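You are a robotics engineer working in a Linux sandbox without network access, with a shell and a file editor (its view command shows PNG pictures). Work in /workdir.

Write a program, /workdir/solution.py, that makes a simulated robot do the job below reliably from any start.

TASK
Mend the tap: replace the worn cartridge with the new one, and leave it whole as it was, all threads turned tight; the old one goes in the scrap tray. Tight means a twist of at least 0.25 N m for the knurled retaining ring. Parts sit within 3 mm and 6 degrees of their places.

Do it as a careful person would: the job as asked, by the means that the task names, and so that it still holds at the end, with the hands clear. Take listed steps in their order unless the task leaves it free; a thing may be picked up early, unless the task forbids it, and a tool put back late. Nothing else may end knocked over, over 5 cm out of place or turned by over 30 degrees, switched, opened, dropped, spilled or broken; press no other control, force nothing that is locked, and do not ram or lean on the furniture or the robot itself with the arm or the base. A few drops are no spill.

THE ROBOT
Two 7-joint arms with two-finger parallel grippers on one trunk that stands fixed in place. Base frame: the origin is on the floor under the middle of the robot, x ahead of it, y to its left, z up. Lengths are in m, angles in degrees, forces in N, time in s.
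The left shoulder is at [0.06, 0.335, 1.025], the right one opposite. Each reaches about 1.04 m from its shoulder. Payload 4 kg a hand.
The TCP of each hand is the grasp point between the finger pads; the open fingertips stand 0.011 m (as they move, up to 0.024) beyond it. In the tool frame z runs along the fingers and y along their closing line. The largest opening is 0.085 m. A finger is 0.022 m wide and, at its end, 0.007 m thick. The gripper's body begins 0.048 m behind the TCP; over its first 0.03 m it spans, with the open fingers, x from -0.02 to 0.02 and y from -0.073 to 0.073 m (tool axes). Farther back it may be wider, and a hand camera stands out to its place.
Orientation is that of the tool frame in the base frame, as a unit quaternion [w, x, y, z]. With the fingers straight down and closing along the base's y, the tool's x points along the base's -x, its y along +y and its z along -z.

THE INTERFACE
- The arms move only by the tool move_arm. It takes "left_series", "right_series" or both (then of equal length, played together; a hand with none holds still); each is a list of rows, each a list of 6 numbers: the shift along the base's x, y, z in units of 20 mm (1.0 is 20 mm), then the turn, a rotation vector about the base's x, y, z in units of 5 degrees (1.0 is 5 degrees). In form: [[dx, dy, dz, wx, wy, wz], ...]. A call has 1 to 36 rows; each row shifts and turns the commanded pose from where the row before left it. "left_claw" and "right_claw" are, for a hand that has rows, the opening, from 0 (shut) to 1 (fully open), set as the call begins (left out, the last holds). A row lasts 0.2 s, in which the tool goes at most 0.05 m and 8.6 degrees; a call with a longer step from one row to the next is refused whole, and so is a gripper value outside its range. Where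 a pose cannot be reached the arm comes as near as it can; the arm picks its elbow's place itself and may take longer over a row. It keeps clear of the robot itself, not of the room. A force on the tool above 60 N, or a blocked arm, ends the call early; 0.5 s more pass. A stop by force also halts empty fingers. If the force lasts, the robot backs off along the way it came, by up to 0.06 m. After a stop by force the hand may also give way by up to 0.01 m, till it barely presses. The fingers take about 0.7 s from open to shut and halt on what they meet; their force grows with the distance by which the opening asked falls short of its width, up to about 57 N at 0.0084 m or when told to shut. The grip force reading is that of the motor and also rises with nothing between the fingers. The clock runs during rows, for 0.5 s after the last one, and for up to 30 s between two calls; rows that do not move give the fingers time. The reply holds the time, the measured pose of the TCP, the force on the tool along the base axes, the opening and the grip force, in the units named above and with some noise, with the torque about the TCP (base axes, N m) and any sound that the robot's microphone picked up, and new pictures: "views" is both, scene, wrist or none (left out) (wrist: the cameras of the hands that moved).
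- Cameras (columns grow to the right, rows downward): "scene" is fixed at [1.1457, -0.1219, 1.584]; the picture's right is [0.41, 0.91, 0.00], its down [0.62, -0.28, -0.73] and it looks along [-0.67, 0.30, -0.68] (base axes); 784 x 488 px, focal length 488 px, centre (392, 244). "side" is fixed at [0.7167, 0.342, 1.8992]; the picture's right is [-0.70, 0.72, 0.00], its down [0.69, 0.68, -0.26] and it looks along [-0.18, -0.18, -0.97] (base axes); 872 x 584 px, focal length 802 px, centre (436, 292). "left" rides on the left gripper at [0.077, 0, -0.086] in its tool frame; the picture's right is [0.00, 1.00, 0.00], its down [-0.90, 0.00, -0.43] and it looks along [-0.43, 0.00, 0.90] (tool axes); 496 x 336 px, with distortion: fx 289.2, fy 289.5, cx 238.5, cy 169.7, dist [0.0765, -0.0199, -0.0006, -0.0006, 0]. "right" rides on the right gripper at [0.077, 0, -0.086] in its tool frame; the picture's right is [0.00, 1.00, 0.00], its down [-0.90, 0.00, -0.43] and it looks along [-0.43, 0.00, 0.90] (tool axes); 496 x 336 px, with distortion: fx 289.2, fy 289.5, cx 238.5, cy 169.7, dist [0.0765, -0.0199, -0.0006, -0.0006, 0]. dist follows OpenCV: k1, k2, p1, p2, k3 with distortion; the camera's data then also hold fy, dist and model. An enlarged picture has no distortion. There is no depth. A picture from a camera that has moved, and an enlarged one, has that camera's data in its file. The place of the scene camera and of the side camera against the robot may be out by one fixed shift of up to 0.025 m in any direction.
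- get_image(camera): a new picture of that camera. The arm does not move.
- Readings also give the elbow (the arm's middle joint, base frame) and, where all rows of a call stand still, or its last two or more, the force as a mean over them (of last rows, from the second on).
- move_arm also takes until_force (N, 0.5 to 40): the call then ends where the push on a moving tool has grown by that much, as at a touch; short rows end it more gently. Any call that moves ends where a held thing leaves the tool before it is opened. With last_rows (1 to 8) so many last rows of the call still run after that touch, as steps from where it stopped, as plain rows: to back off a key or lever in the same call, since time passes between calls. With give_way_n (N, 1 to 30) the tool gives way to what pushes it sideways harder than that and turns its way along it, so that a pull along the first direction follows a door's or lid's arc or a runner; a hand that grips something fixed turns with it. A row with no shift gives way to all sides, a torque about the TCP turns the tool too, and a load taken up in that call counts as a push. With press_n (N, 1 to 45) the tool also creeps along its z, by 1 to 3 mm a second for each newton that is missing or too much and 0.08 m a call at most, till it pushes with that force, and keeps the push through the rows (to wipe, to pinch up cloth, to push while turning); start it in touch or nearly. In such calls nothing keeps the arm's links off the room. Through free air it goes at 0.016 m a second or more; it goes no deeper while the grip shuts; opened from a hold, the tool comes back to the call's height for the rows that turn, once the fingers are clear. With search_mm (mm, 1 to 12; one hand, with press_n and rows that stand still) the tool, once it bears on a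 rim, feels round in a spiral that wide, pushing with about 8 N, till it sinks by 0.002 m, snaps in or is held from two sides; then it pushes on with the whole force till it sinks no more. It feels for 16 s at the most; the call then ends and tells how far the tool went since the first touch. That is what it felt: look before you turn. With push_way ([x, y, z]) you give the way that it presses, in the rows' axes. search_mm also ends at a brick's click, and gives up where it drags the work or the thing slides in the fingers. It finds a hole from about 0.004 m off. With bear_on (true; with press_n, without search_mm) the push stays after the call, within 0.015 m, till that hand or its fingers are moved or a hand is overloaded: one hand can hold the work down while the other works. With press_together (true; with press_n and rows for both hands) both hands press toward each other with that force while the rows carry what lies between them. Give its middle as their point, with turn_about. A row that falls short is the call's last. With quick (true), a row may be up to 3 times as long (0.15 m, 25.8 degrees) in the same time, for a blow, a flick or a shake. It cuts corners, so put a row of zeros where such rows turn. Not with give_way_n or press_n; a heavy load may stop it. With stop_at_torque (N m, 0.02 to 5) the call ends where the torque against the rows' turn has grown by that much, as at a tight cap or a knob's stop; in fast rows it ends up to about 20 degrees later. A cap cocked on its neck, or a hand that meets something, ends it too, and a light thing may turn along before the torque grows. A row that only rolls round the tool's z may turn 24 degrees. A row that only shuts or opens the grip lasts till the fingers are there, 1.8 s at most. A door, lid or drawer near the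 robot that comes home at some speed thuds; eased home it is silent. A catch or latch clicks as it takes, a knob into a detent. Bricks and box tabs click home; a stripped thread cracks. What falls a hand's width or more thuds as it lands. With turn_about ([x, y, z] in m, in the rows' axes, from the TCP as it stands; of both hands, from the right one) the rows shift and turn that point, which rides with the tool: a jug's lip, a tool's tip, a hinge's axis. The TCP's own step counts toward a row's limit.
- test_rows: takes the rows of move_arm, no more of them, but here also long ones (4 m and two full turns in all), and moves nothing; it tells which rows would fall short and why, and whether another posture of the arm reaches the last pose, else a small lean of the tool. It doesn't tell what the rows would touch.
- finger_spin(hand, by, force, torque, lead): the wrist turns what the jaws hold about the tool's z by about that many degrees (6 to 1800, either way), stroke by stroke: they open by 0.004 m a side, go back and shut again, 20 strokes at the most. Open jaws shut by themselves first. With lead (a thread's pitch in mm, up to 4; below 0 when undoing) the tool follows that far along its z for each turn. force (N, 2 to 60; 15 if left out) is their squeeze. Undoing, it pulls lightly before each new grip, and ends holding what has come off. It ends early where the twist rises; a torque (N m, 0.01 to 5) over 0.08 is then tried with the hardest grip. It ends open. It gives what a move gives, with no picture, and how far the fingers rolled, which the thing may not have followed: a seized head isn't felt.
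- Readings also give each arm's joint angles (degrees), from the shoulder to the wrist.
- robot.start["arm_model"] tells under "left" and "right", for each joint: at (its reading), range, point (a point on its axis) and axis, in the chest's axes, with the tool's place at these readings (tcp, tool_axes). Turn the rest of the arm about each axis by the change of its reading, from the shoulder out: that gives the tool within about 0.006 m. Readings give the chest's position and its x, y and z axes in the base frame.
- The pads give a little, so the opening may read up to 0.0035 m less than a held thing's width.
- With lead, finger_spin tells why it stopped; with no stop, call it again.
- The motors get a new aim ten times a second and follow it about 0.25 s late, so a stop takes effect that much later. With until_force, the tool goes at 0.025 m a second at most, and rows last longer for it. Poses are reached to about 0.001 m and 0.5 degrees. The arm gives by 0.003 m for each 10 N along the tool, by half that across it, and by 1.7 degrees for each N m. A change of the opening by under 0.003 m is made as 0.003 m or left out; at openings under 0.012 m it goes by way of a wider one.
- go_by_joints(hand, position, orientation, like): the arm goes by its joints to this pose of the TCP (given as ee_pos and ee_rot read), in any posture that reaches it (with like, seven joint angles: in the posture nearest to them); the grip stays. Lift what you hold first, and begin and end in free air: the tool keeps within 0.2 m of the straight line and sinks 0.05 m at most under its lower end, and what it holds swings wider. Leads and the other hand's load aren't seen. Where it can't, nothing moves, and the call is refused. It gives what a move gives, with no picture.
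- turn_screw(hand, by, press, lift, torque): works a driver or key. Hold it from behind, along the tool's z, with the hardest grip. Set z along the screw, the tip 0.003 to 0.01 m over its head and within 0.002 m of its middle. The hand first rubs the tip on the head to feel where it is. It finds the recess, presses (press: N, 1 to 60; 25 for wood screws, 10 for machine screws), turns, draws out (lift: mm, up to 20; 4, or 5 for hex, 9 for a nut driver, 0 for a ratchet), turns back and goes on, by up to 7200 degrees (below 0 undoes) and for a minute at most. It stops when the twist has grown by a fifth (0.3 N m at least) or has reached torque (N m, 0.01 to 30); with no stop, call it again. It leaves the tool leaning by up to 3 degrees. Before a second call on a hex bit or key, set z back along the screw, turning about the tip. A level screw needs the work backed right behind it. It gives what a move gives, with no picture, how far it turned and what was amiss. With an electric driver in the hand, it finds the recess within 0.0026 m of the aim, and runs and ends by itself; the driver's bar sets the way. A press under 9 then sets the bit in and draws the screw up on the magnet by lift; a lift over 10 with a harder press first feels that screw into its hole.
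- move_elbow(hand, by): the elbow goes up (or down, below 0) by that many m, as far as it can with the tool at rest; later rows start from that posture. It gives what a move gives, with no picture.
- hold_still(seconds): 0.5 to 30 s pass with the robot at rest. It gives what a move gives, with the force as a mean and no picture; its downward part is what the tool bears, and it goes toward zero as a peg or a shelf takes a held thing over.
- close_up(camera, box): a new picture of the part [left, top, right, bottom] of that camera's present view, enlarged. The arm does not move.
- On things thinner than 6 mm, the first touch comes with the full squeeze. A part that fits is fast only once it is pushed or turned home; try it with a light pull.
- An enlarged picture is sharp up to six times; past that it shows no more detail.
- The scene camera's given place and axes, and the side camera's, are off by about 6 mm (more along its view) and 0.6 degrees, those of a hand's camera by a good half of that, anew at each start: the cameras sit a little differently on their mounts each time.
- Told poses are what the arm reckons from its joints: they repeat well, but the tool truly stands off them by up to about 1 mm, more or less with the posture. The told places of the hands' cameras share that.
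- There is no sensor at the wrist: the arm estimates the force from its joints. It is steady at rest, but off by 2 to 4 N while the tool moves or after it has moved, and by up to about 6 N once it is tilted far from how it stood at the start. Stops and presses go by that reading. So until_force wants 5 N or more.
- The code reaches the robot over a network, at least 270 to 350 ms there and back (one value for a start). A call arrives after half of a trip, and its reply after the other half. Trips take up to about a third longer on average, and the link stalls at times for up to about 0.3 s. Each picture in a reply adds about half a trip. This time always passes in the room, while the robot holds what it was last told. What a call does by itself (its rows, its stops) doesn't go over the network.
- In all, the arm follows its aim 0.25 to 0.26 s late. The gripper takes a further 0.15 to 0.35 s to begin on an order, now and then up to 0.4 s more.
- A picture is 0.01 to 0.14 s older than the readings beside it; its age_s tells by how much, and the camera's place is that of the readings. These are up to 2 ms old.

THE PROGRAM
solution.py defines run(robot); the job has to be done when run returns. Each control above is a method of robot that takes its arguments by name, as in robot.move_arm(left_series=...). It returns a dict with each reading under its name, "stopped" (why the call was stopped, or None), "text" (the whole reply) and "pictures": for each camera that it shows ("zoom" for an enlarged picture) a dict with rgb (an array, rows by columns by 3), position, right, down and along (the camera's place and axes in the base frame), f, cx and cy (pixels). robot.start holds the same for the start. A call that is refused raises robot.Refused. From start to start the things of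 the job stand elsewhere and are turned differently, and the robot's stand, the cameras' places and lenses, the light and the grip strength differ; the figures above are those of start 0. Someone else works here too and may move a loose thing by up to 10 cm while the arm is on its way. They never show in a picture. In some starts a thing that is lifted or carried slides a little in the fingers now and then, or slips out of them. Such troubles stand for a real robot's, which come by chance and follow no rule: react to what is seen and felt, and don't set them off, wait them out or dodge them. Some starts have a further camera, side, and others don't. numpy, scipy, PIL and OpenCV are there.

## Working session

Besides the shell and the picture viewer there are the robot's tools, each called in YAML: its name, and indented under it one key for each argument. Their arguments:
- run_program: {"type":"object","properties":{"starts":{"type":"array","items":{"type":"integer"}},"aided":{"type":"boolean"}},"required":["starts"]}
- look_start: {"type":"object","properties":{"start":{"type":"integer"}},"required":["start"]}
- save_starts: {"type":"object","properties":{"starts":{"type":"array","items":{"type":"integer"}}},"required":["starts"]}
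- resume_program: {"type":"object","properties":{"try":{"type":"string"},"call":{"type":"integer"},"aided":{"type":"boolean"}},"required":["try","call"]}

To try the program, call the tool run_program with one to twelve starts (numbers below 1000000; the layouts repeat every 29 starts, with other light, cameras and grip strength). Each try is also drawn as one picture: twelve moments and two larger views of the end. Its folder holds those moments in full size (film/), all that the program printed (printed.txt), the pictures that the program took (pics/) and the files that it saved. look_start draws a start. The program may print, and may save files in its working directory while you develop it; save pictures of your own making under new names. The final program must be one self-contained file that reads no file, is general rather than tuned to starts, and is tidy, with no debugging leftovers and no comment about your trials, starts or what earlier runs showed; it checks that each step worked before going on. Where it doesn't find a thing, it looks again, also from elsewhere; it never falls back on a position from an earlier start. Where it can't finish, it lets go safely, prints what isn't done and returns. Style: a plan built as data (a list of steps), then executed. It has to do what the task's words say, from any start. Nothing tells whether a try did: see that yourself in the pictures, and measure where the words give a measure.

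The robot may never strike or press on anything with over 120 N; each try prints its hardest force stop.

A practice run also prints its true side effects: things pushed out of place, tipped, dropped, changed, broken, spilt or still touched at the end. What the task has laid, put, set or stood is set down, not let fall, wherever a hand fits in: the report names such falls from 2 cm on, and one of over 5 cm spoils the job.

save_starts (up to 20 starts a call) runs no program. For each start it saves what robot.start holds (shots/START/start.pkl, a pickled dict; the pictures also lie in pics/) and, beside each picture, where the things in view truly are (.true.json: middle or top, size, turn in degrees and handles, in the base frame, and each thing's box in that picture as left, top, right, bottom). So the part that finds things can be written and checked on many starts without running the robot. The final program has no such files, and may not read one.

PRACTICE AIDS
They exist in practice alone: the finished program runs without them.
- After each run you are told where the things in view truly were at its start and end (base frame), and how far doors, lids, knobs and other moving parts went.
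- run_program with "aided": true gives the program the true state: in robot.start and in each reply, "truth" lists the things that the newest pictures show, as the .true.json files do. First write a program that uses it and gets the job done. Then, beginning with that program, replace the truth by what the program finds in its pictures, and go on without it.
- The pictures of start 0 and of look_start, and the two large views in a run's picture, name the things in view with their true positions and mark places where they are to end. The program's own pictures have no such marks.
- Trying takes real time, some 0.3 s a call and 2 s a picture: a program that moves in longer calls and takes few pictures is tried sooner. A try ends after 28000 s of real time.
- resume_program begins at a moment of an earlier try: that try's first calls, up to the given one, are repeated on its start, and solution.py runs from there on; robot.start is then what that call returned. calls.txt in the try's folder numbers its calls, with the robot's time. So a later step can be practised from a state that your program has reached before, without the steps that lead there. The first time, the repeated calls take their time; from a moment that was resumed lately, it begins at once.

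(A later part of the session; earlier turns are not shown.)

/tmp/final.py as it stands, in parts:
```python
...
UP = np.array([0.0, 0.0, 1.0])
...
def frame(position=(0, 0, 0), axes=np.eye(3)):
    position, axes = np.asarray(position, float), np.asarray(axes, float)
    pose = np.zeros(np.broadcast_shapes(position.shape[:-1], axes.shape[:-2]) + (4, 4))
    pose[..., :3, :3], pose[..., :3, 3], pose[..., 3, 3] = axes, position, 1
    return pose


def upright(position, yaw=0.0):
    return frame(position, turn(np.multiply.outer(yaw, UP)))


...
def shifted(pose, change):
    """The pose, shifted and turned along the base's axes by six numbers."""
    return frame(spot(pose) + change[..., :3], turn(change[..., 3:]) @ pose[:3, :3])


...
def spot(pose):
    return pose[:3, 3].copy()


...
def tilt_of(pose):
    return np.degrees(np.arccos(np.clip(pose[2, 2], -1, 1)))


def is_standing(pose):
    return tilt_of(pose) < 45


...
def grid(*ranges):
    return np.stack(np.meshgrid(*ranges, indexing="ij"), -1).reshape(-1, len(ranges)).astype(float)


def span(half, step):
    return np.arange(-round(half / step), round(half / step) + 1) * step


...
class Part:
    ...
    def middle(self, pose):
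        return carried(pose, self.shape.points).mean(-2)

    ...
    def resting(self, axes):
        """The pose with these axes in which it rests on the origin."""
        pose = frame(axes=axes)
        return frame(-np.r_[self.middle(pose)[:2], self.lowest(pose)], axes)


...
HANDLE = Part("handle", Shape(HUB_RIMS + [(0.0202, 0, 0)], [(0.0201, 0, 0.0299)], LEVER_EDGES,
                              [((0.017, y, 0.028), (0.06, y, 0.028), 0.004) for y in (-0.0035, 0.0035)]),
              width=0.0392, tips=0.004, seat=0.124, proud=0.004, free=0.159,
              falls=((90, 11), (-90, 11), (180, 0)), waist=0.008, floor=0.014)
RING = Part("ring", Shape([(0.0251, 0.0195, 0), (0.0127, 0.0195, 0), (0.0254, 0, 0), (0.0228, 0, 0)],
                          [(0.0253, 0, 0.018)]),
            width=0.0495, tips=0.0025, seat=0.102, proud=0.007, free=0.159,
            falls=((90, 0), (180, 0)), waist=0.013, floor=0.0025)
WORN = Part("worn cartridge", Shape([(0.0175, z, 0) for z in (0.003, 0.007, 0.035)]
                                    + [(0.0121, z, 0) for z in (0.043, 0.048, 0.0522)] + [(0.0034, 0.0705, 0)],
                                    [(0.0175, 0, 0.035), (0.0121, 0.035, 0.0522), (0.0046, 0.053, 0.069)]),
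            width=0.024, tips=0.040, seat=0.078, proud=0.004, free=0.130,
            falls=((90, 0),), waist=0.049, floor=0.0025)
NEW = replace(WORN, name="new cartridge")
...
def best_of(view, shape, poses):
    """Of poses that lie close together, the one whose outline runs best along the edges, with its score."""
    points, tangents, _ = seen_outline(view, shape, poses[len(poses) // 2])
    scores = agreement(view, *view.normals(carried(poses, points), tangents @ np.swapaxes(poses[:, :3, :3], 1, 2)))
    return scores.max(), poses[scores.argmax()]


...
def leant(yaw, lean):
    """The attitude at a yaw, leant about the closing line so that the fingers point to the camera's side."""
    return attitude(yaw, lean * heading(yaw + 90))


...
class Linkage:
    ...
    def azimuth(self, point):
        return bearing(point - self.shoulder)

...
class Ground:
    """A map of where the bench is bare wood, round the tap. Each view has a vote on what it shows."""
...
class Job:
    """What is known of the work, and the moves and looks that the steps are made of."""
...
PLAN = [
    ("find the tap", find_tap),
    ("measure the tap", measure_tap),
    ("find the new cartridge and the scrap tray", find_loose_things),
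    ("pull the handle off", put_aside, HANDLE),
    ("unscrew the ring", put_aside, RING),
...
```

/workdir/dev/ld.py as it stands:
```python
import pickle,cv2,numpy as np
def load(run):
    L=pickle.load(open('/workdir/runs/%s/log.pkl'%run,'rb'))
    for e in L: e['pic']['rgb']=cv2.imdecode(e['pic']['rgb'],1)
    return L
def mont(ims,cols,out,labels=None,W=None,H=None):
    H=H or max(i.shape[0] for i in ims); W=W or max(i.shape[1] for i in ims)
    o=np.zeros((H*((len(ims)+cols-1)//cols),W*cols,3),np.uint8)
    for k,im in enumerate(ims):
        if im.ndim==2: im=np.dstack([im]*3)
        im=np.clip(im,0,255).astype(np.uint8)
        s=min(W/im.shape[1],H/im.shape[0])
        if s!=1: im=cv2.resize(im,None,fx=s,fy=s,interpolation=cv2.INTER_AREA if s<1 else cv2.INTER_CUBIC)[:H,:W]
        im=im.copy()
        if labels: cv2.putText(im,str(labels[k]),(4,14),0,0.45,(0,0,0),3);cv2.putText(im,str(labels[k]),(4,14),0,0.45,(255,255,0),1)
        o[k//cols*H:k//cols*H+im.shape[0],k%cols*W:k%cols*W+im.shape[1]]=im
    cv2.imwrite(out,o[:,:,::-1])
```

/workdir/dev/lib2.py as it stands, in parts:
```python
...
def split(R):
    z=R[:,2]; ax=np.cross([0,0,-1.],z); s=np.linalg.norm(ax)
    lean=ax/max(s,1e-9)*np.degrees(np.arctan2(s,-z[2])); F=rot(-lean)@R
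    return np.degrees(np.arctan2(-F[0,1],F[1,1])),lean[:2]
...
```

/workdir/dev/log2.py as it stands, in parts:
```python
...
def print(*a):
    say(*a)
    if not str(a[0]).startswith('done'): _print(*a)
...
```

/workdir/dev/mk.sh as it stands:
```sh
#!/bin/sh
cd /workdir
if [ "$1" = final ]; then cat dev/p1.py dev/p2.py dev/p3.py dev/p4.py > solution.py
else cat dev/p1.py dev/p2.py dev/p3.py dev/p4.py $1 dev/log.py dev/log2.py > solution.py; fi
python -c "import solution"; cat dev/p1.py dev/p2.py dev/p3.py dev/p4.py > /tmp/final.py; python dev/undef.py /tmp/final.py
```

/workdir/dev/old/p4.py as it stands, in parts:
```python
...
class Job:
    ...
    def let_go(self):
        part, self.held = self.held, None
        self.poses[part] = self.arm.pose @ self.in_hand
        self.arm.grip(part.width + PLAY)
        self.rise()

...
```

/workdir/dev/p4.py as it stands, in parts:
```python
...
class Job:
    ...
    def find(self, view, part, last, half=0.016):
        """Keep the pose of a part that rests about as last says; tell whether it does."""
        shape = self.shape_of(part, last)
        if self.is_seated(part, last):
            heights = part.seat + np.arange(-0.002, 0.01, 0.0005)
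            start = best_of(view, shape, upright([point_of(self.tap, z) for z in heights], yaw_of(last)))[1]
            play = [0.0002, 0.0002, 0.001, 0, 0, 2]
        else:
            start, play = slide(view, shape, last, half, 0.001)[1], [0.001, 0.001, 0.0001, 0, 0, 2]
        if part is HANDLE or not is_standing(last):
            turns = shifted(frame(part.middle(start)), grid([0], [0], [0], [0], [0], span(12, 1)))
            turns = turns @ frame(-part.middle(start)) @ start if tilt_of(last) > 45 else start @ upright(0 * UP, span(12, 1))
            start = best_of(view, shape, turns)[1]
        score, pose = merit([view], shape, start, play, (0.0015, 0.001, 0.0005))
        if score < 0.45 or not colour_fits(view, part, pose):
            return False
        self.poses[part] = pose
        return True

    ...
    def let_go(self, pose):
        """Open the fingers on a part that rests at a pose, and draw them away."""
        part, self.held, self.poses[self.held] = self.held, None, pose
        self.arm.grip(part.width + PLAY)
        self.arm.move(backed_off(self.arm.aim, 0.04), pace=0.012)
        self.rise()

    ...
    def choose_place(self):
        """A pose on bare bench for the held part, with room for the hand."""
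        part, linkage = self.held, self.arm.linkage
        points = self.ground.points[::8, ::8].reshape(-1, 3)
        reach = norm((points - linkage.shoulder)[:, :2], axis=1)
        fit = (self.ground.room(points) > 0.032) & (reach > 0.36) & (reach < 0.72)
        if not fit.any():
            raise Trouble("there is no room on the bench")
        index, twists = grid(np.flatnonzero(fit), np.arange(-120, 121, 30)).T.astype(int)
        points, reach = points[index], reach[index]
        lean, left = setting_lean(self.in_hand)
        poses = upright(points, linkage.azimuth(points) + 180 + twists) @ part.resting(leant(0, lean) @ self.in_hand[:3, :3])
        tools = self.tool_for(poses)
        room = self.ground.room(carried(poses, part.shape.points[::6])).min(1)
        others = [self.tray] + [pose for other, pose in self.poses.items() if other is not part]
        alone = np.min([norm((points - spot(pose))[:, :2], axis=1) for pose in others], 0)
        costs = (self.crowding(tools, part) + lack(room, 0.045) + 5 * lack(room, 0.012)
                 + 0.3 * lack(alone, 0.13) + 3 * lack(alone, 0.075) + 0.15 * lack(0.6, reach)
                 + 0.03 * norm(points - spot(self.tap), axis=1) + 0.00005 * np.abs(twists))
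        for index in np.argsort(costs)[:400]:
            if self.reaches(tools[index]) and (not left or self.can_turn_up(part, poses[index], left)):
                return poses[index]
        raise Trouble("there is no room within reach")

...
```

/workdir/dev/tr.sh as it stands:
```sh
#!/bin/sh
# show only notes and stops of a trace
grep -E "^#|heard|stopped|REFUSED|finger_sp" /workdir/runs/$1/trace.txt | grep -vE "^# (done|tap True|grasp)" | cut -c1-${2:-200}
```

run_program:
  starts: [0]
  aided: true

```text
start 0: the program crashed; ended at 368 s after 117 calls; force stops 0; side effects: none; picture: runs/021_start0/film.png
truly, at the start (base frame, m): new cartridge middle [0.637, 0.143, 0.885], turned -108.0 degrees; knurled retaining ring middle [0.583, 0.329, 0.962], turned -45.0 degrees; mixer handle middle [0.569, 0.344, 0.991], turned -45.0 degrees; mixer tap scrap top [0.829, 0.176, 0.854], turned -53.0 degrees; water hammer damper middle [0.237, 0.598, 0.896], turned -45.0 degrees; mixer tap middle [0.537, 0.354, 0.912], turned -45.0 degrees; damper holder middle [0.237, 0.598, 0.858], turned -45.0 degrees; spotlight with spliced lead middle [0.588, 0.545, 0.88], turned -41.0 degrees; stop end middle [0.286, 0.682, 0.866], turned -45.0 degrees; green handwheel middle [0.182, 0.646, 0.861], turned -45.0 degrees
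truly, at the end (base frame, m): new cartridge middle [0.637, 0.143, 0.885], turned -108.0 degrees; knurled retaining ring middle [0.419, 0.565, 0.86], turned 8.0 degrees; mixer handle middle [0.341, 0.413, 0.867], turned 83.0 degrees; worn cartridge middle [0.584, 0.329, 0.963], turned -45.0 degrees; mixer tap scrap top [0.829, 0.176, 0.854], turned -53.0 degrees; mixer tap middle [0.537, 0.354, 0.912], turned -45.0 degrees; flat pencil middle [0.714, 0.391, 0.853], turned -37.0 degrees; 13 amp plug fuse middle [0.792, 0.453, 0.853], turned -25.0 degrees; spotlight with spliced lead middle [0.588, 0.545, 0.88], turned -41.0 degrees; scrap tray middle [0.829, 0.176, 0.864], turned -53.0 degrees; handles drawer middle [0.627, 0.433, 0.723], slid to 0.0 (shut 0.0, open 0.359); vice jaw middle [0.984, 0.247, 0.931], slid to 0.03 (shut 0.0, open 0.06); appliance tester switch middle [0.917, 0.549, 0.902], turned to -0.0 degrees (shut 0.0, open 24.0)
truly, parts that move: handles drawer slides from 0 (shut) to 359 (open) mm: 0 at the start, 0 to 0 on the way, 0 at the end; appliance tester switch turns from 0 (shut) to 24 (open) degrees: -0 at the start, -0 to -0 on the way, -0 at the end; vice jaw slides from 0 (shut) to 60 (open) mm: 30 at the start, 30 to 30 on the way, 30 at the end; appliance test button slides from 0 (shut) to 4 (open) mm: -0 at the start, -0 to -0 on the way, -0 at the end; vice handle turns from 0 (shut) to 3600 (open) degrees: 1800 at the start, 1800 to 1800 on the way, 1800 at the end; heat gun switch turns from 0 (shut) to 24 (open) degrees: -0 at the start, -0 to -0 on the way, -0 at the end; abrasives drawer slides from 0 (shut) to 359 (open) mm: 0 at the start, 0 to 0 on the way, 0 at the end
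pull the handle off: it slipped out of the fingers
Traceback (most recent call last):
  File "solution.py", line 1494, in run
    try: _run(_Spy(robot))
         ~~~~^^^^^^^^^^^^^
  File "solution.py", line 1441, in run
    trouble = attempt(job, action, *details)
  File "solution.py", line 1547, in attempt
    say('STEP',_TAG[0],'after call',job.robot.n); r=_at(job,action,*d)
                                                    ~~~^^^^^^^^^^^^^^^
  File "solution.py", line 1431, in attempt
    action(job, *details)
    ~~~~~~^^^^^^^^^^^^^^^
  File "solution.py", line 1278, in put_aside
    job.locate(part, yaw_and_lean(job.arm.pose)[0])
    ~~~~~~~~~~^^^^^^^^^^^^^^^^^^^^^^^^^^^^^^^^^^^^^
  File "solution.py", line 1522, in _locate
    try: return _loc(j,part,*a)
                ~~~~^^^^^^^^^^^
  File "solution.py", line 996, in locate
    score, pose = max((self.confirm(views, part, guess) for guess in guesses), key=lambda fit: fit[0])
                  ~~~^^^^^^^^^^^^^^^^^^^^^^^^^^^^^^^^^^^^^^^^^^^^^^^^^^^^^^^^^^^^^^^^^^^^^^^^^^^^^^^^^
  File "solution.py", line 996, in <genexpr>
    score, pose = max((self.confirm(views, part, guess) for guess in guesses), key=lambda fit: fit[0])
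                       ~~~~~~~~~~~~^^^^^^^^^^^^^^^^^^^^
  File "solution.py", line 1511, in w
    r=g(*a,**k); f(r,*a,**k); return r
  File "solution.py", line 976, in confirm
    middle, tap = part.middle(guess)[None], Shape(rods=self.rods(part)[:len(TAP_RODS)])
                                                       ~~~~~~~~~^^^^^^
  File "solution.py", line 836, in rods
    things += [(self.arm.pose @ self.in_hand if part is self.held else pose, part.shape.rods)
                                                                             ^^^^^^^^^^
AttributeError: 'NoneType' object has no attribute 'shape'
```

```bash
cd /workdir; python - <<'E'
import re
s=open('dev/p4.py').read()
s=s.replace("""        part, self.held, self.poses[self.held] = self.held, None, pose
""","""        part, self.held = self.held, None
        self.poses[part] = pose
""")
s=s.replace("""            turns = shifted(frame(part.middle(start)), grid([0], [0], [0], [0], [0], span(12, 1)))
            turns = turns @ frame(-part.middle(start)) @ start if tilt_of(last) > 45 else start @ upright(0 * UP, span(12, 1))
            start = best_of(view, shape, turns)[1]
""","""            pivot = spot(start) if is_standing(last) else part.middle(start)
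            start = best_of(view, shape, upright(pivot, span(12, 1)) @ frame(-pivot) @ start)[1]
""")
s=s.replace("""        poses = upright(points, linkage.azimuth(points) + 180 + twists) @ part.resting(leant(0, lean) @ self.in_hand[:3, :3])
""","""        resting = part.resting(leant(0, lean) @ self.in_hand[:3, :3])
        poses = upright(points, linkage.azimuth(points) + 180 + twists) @ resting
""")
open('dev/p4.py','w').write(s)
E
sh dev/mk.sh | tail -1; sh dev/tr.sh 021_start0
```

```text
long lines []
# STEP find_tap after call 0
# STEP measure_tap after call 7
# mount [-1.25, -4.74, 1.7, 0.17, 0.15, 0.19] tap [0.5833, 0.3278, 0.9617] tilt 0.05 [0.583, 0.329, 0.962]
# STEP find_loose_things after call 17
# find new cartridge [0.79] [0.6363, 0.1406, 0.8497] tilt 0.0 err [-0.7, -2.4, -0.3] true tilt 0 
# STEP put_aside handle after call 31
# find handle [0.75] [0.5836, 0.3277, 0.9738] tilt 0.0 err [-0.0, -1.2, -0.2] true tilt 0 yaw err -1.0 over seat 0.1
# pin  handle [0.8] [0.5834, 0.3277, 0.974] tilt 0.0 err [-0.5, -1.4, -0.0] true tilt 0 yaw err -0.1 over seat 0.3
42 t98 move_arm series=[0.0, 0.0, 30.0, 0.0, 0.0, 0.0] -> [0.5839, 0.328, 1.03] y-56.2 l0.1 F[0.6, 0.1, -2.4] w0.0391 g56 j3 22 ['heard: pop']
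# place handle [0.294, 0.006, 0.024] tilt 0 reach 0.37 room 0.104 crowd 0.000
45 t106 move_arm series=[-31.8, 116.6, 0.0, -0.1, 0.0, -91.4] -> [0.3602, 0.5192, 1.066] y-146.2 l0.2 F[0.7, -1.6, -0.4] w0.0029 g2 j3 27 ['heard: thud', 'stopped in row 12 (left hand): the held thing
# pull the handle off: it slipped out of the fingers
# STEP recover after call 45
# STEP put_aside handle after call 46
# find handle [0.17] None 
# search handle views 3 126s [0.3427, 0.4323, 0.8827] tilt 177.8 err [-0.3, -1.7, -1.3] true tilt 180 yaw err -0.4 [(0.59, 177, [0.342, 0.417, 0.858]), (0.42, 171, [0.533, 0.398, 0.869]), (0.41, 176, 
# STEP put_aside ring after call 54
# find ring [0.62] [0.5834, 0.3279, 0.9526] tilt 0.0 err [0.4, -1.1, 0.4] true tilt 0 over seat 0.8
# pin  ring [0.73] [0.5838, 0.3279, 0.9531] tilt 0.0 err [0.8, -1.1, 0.9] true tilt 0 over seat 1.4
# place ring [0.283, -0.05, 0.008] tilt 0 reach 0.43 room 0.077 crowd 0.000
# find ring [0.32] None 
```

```bash
cd /workdir; tail -32 runs/021_start0/trace.txt | cut -c1-220; python - <<'E'
import sys; sys.path.insert(0,'dev')
from ld import *
L=load('021_start0')
for i,l in enumerate(L): print(i,l['n'],l['tag'],l['cam'],l['zoom'])
E
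```

```text
91 t288 move_arm series=[0.0, 0.0, 0.8, 0.0, 0.0, 200.0] -> [0.5835, 0.3281, 0.9802] y-80.8 l0.2 F[-0.6, 0.0, -5.3] w0.0493 g56 j3 85 
92 t289 move_arm series=[0.0, 0.0, 2.0, 0.0, 0.0, 0.0] -> [0.5835, 0.3281, 0.9802] y-80.8 l0.2 F[-0.4, 0.2, -10.6] w0.0493 g56 j3 85 
93 t292 move_arm series=[0.0, 0.0, 0.0, 0.0, 0.0, 0.0] claw=0.771 -> [0.5833, 0.328, 0.9792] y-80.8 l0.2 F[0.2, 0.3, -1.3] w0.0655 g0 j3 84 
94 t298 move_arm series=[0.0, 0.0, -3.8, 0.0, -0.0, -200.0] claw=0.771 -> [0.5832, 0.3284, 0.9782] y79.4 l0.1 F[0.4, -0.7, 0.2] w0.0655 g0 j3 40 
95 t301 move_arm series=[0.0, 0.0, 0.0, 0.0, 0.0, 0.0] claw=0.0 -> [0.5833, 0.3283, 0.9783] y79.4 l0.1 F[0.3, -0.5, 0.2] w0.0508 g56 j3 40 
96 t303 move_arm series=[0.0, 0.0, 1.0, 0.0, 0.0, 0.0] -> [0.5833, 0.3283, 0.9783] y79.4 l0.1 F[0.7, -0.5, -2.3] w0.0508 g55 j3 40 
97 t307 move_arm series=[0.0, 0.0, 0.8, 0.0, 0.0, 200.0] -> [0.5835, 0.328, 0.9814] y-80.6 l0.2 F[-0.3, 0.4, -1.1] w0.0508 g56 j3 86 
98 t309 move_arm series=[0.0, 0.0, 2.0, 0.0, 0.0, 0.0] -> [0.5832, 0.3281, 0.982] y-80.6 l0.1 F[-0.7, -0.8, -1.2] w0.0508 g56 j3 86 
99 t313 move_arm series=[0.0, 0.0, 30.0, 0.0, 0.0, 0.0] -> [0.5839, 0.329, 1.0124] y-80.6 l0.1 F[-0.5, -0.8, -1.5] w0.0508 g56 j3 86 
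100 t315 move_arm series=[0.0, 0.0, 52.3, 0.0, 0.0, 0.0] -> [0.5834, 0.3291, 1.0655] y-80.6 l0.2 F[0.5, -0.1, -1.3] w0.0508 g56 j3 86 
# place ring [0.283, -0.05, 0.008] tilt 0 reach 0.43 room 0.077 crowd 0.000
101 t318 move_arm series=[-62.4, 177.9, 0.1, 0.0, 0.0, 0.0] -> [0.5213, 0.5073, 1.0651] y-80.6 l0.3 F[0.3, 0.1, 0.2] w0.0508 g56 j3 84 
102 t321 move_arm series=[-102.4, 57.9, 0.0, 0.1, -0.0, -66.7] -> [0.4187, 0.5645, 1.065] y-147.2 l0.5 F[1.5, -1.2, -2.2] w0.0508 g56 j3 72 
103 get_image left [pic 30]
104 t324 move_arm series=[0.0, -0.0, -132.9, 0.0, -0.0, 0.0] -> [0.4187, 0.5638, 0.9319] y-147.1 l0.3 F[0.8, 0.2, 0.1] w0.0508 g56 j3 66 
105 t327 move_arm force=7 series=[-0.0, -0.0, -40.0, -0.0, -0.0, 0.0] -> [0.4188, 0.564, 0.8922] y-147.1 l0.3 F[0.1, 0.8, 0.2] w0.0508 g56 j3 63 
106 t330 move_arm force=7 series=[-0.0, -0.0, -30.0, 0.0, 0.0, -0.0] -> [0.4191, 0.5642, 0.8726] y-147.1 l0.3 F[-0.5, 0.3, 0.4] w0.0508 g56 j3 61 
107 t332 move_arm series=[0.0, 0.0, 0.0, 0.0, 0.0, 0.0] claw=0.841 -> [0.4191, 0.5642, 0.8726] y-147.1 l0.3 F[-0.2, 0.3, -0.1] w0.0716 g0 j3 61 
108 t334 move_arm series=[-0.1, -0.1, 40.0, 0.0, 0.0, 0.0] -> [0.4187, 0.5637, 0.9128] y-147.1 l0.3 F[0.9, -0.5, -2.8] w0.0716 g0 j3 64 
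109 t336 move_arm series=[0.0, 0.0, 55.0, 0.0, 0.0, 0.0] -> [0.4188, 0.5646, 0.9675] y-147.1 l0.3 F[0.3, 0.1, -1.1] w0.0716 g0 j3 68 
110 t338 move_arm series=[0.0, 0.0, 97.1, 0.0, 0.0, 0.0] -> [0.4188, 0.5641, 1.0648] y-147.1 l0.4 F[-0.2, -0.2, -0.4] w0.0716 g0 j3 72 
111 t340 move_elbo by=0.2 -> [0.4189, 0.5642, 1.0646] y-147.1 l0.3 F[0.2, 0.6, 0.4] w0.0716 g0 j3 39 ['left hand out of reach, approached as far as the arm can: row 1']
112 t343 move_arm series=[164.9, -236.3, 0.1, -0.2, 0.2, -0.0] claw=1.0 -> [0.5833, 0.3275, 1.0643] y-147.6 l0.2 F[-0.6, 0.1, -0.7] w0.0853 g0 j3 31 
113 get_image left [pic 31]
# tap True [0.5836, 0.3283, 0.9597] 134.8
# find ring [0.32] None 
114 t355 move_arm series=[-0.0, -0.0, 30.0, 0.0, -0.0, -103.7] claw=1.0 -> [0.5838, 0.3282, 1.0945] y109.1 l0.0 F[0.5, -0.3, -1.6] w0.0853 g0 j3 7 
115 get_image left [pic 32]
# tap True [0.5836, 0.3277, 0.9597] 134.9
116 t367 move_arm series=[-0.0, -0.0, 0.0, 0.0, -0.0, 140.0] claw=1.0 -> [0.5841, 0.3279, 1.0945] y-111.0 l0.2 F[0.1, -0.1, 0.0] w0.0853 g0 j3 36 
117 get_image left [pic 33]
# tap True [0.5833, 0.328, 0.9597] 134.9
0 0  scene False
1 0  right False
2 0  left False
3 0  side False
4 3 find_tap scene False
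5 4 find_tap left False
6 5 find_tap right False
7 7 find_tap left False
8 9 measure_tap left False
9 11 measure_tap left False
10 13 measure_tap left False
11 15 measure_tap left False
12 17 measure_tap left False
13 19 find_loose_things left False
14 21 find_loose_things left False
15 23 find_loose_things left False
16 25 find_loose_things left False
17 27 find_loose_things left False
18 29 find_loose_things left False
19 31 find_loose_things left False
20 33 put_aside handle left False
21 36 put_aside handle left False
22 37 put_aside handle left True
23 48 put_aside handle left False
24 50 put_aside handle left False
25 52 put_aside handle left False
26 54 put_aside handle left False
27 56 put_aside ring left False
28 59 put_aside ring left False
29 60 put_aside ring left True
30 103 put_aside ring left False
31 113 put_aside ring left False
32 115 put_aside ring left False
33 117 put_aside ring left False
```

```bash
cd /workdir; tail -5 runs/021_start0/calls.txt | cut -c1-200; cat > dev/rs.py <<'E'


# ---- resume harness (practice only)
import pickle as _p2
_RUN,_CALL=open('/workdir/dev/resume.txt').read().split()[:2]
_S=_p2.load(open(f'/workdir/runs/{_RUN}/states.pkl','rb'))[int(_CALL)]
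_PARTS={p.name:p for p in (HANDLE,RING,WORN,NEW)}
_init=Job.__init__
def _resumed(j,robot):
    _init(j,robot); robot.n=int(_CALL)
    j.arm=[a for a in j.arms if a.name==_S['arm']][0]; j.arm.mount[:]=_S['mount']; j.arm.sounds=list(_S['sounds'])
    j.tap,j.tray=_S['tap'],_S['tray']; j.poses={_PARTS[n]:x for n,x in _S['poses'].items()}
    g=j.ground=Ground.__new__(Ground); vars(g).update(_S['ground']); j.bench=g.centre[2]
    side=span(g.HALF,g.STEP); g.points=(g.centre+grid(side,side,[0])).reshape(len(side),len(side),3)
    g.distance=g.distance.astype('f4'); g.votes=g.votes.astype('f8')
Job.__init__=_resumed
_names=[s[1].__name__+(' '+s[2].name if len(s)>2 else '') for s in PLAN]
PLAN[:]=PLAN[_names.index(_S['step']):]
E
echo "021_start0 54" > dev/resume.txt; sh dev/mk.sh dev/rs.py | tail -1
```

```text
113 343.2 s get_image
114 354.7 s move_arm
115 355.1 s get_image
116 367.0 s move_arm
117 367.4 s get_image
long lines []
```

resume_program:
  try: "021_start0"
  call: 54
  aided: true

```text
start 0: the program ran to its end; ended at 1097 s after 316 calls; force stops 0; side effects: none; picture: runs/022_start0/film.png
truly, at the start (base frame, m): new cartridge middle [0.637, 0.143, 0.885], turned -108.0 degrees; knurled retaining ring middle [0.583, 0.329, 0.962], turned -45.0 degrees; mixer handle middle [0.569, 0.344, 0.991], turned -45.0 degrees; mixer tap scrap top [0.829, 0.176, 0.854], turned -53.0 degrees; water hammer damper middle [0.237, 0.598, 0.896], turned -45.0 degrees; mixer tap middle [0.537, 0.354, 0.912], turned -45.0 degrees; damper holder middle [0.237, 0.598, 0.858], turned -45.0 degrees; spotlight with spliced lead middle [0.588, 0.545, 0.88], turned -41.0 degrees; stop end middle [0.286, 0.682, 0.866], turned -45.0 degrees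; green handwheel middle [0.182, 0.646, 0.861], turned -45.0 degrees
truly, at the end (base frame, m): new cartridge middle [0.583, 0.328, 0.963], turned -52.0 degrees; knurled retaining ring middle [0.584, 0.329, 0.962], turned -33.0 degrees; mixer handle middle [0.425, 0.616, 0.866], turned -178.0 degrees; worn cartridge middle [0.832, 0.178, 0.89], turned -56.0 degrees; mixer tap scrap top [0.829, 0.176, 0.854], turned -53.0 degrees; water hammer damper middle [0.237, 0.598, 0.896], turned -45.0 degrees; damper holder middle [0.237, 0.598, 0.858], turned -45.0 degrees; stop end middle [0.286, 0.682, 0.866], turned -45.0 degrees; green handwheel middle [0.182, 0.646, 0.861], turned -45.0 degrees; appliance valve middle [0.238, 0.721, 0.881], turned -20.0 degrees; spotlight with spliced lead middle [0.588, 0.545, 0.88], turned -41.0 degrees
truly, parts that move: handles drawer slides from 0 (shut) to 359 (open) mm: 0 at the start, 0 to 0 on the way, 0 at the end; appliance tester switch turns from 0 (shut) to 24 (open) degrees: -0 at the start, -0 to -0 on the way, -0 at the end; vice jaw slides from 0 (shut) to 60 (open) mm: 30 at the start, 30 to 30 on the way, 30 at the end; appliance test button slides from 0 (shut) to 4 (open) mm: -0 at the start, -0 to -0 on the way, -0 at the end; heat gun switch turns from 0 (shut) to 24 (open) degrees: -0 at the start, -0 to -0 on the way, -0 at the end; abrasives drawer slides from 0 (shut) to 359 (open) mm: 0 at the start, 0 to 0 on the way, 0 at the end; palm sander switch turns from 0 (shut) to 24 (open) degrees: 0 at the start, 0 to 0 on the way, 0 at the end
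the ring holds a twist of 0.67 N m
set the handle on: it slipped out of the fingers
set the handle on: the fingers met something on their way to the handle
set the handle on: the handle is not where it was seen
set the handle on: the arm does not get to its pose
set the handle on: the arm does not get to its pose
set the handle on: the arm does not get to its pose
set the handle on: the arm does not get to its pose
set the handle on: the handle is not where it was seen
set the handle on: the handle is not where it was seen
not done: set the handle on; press the handle home; take the hands clear
```

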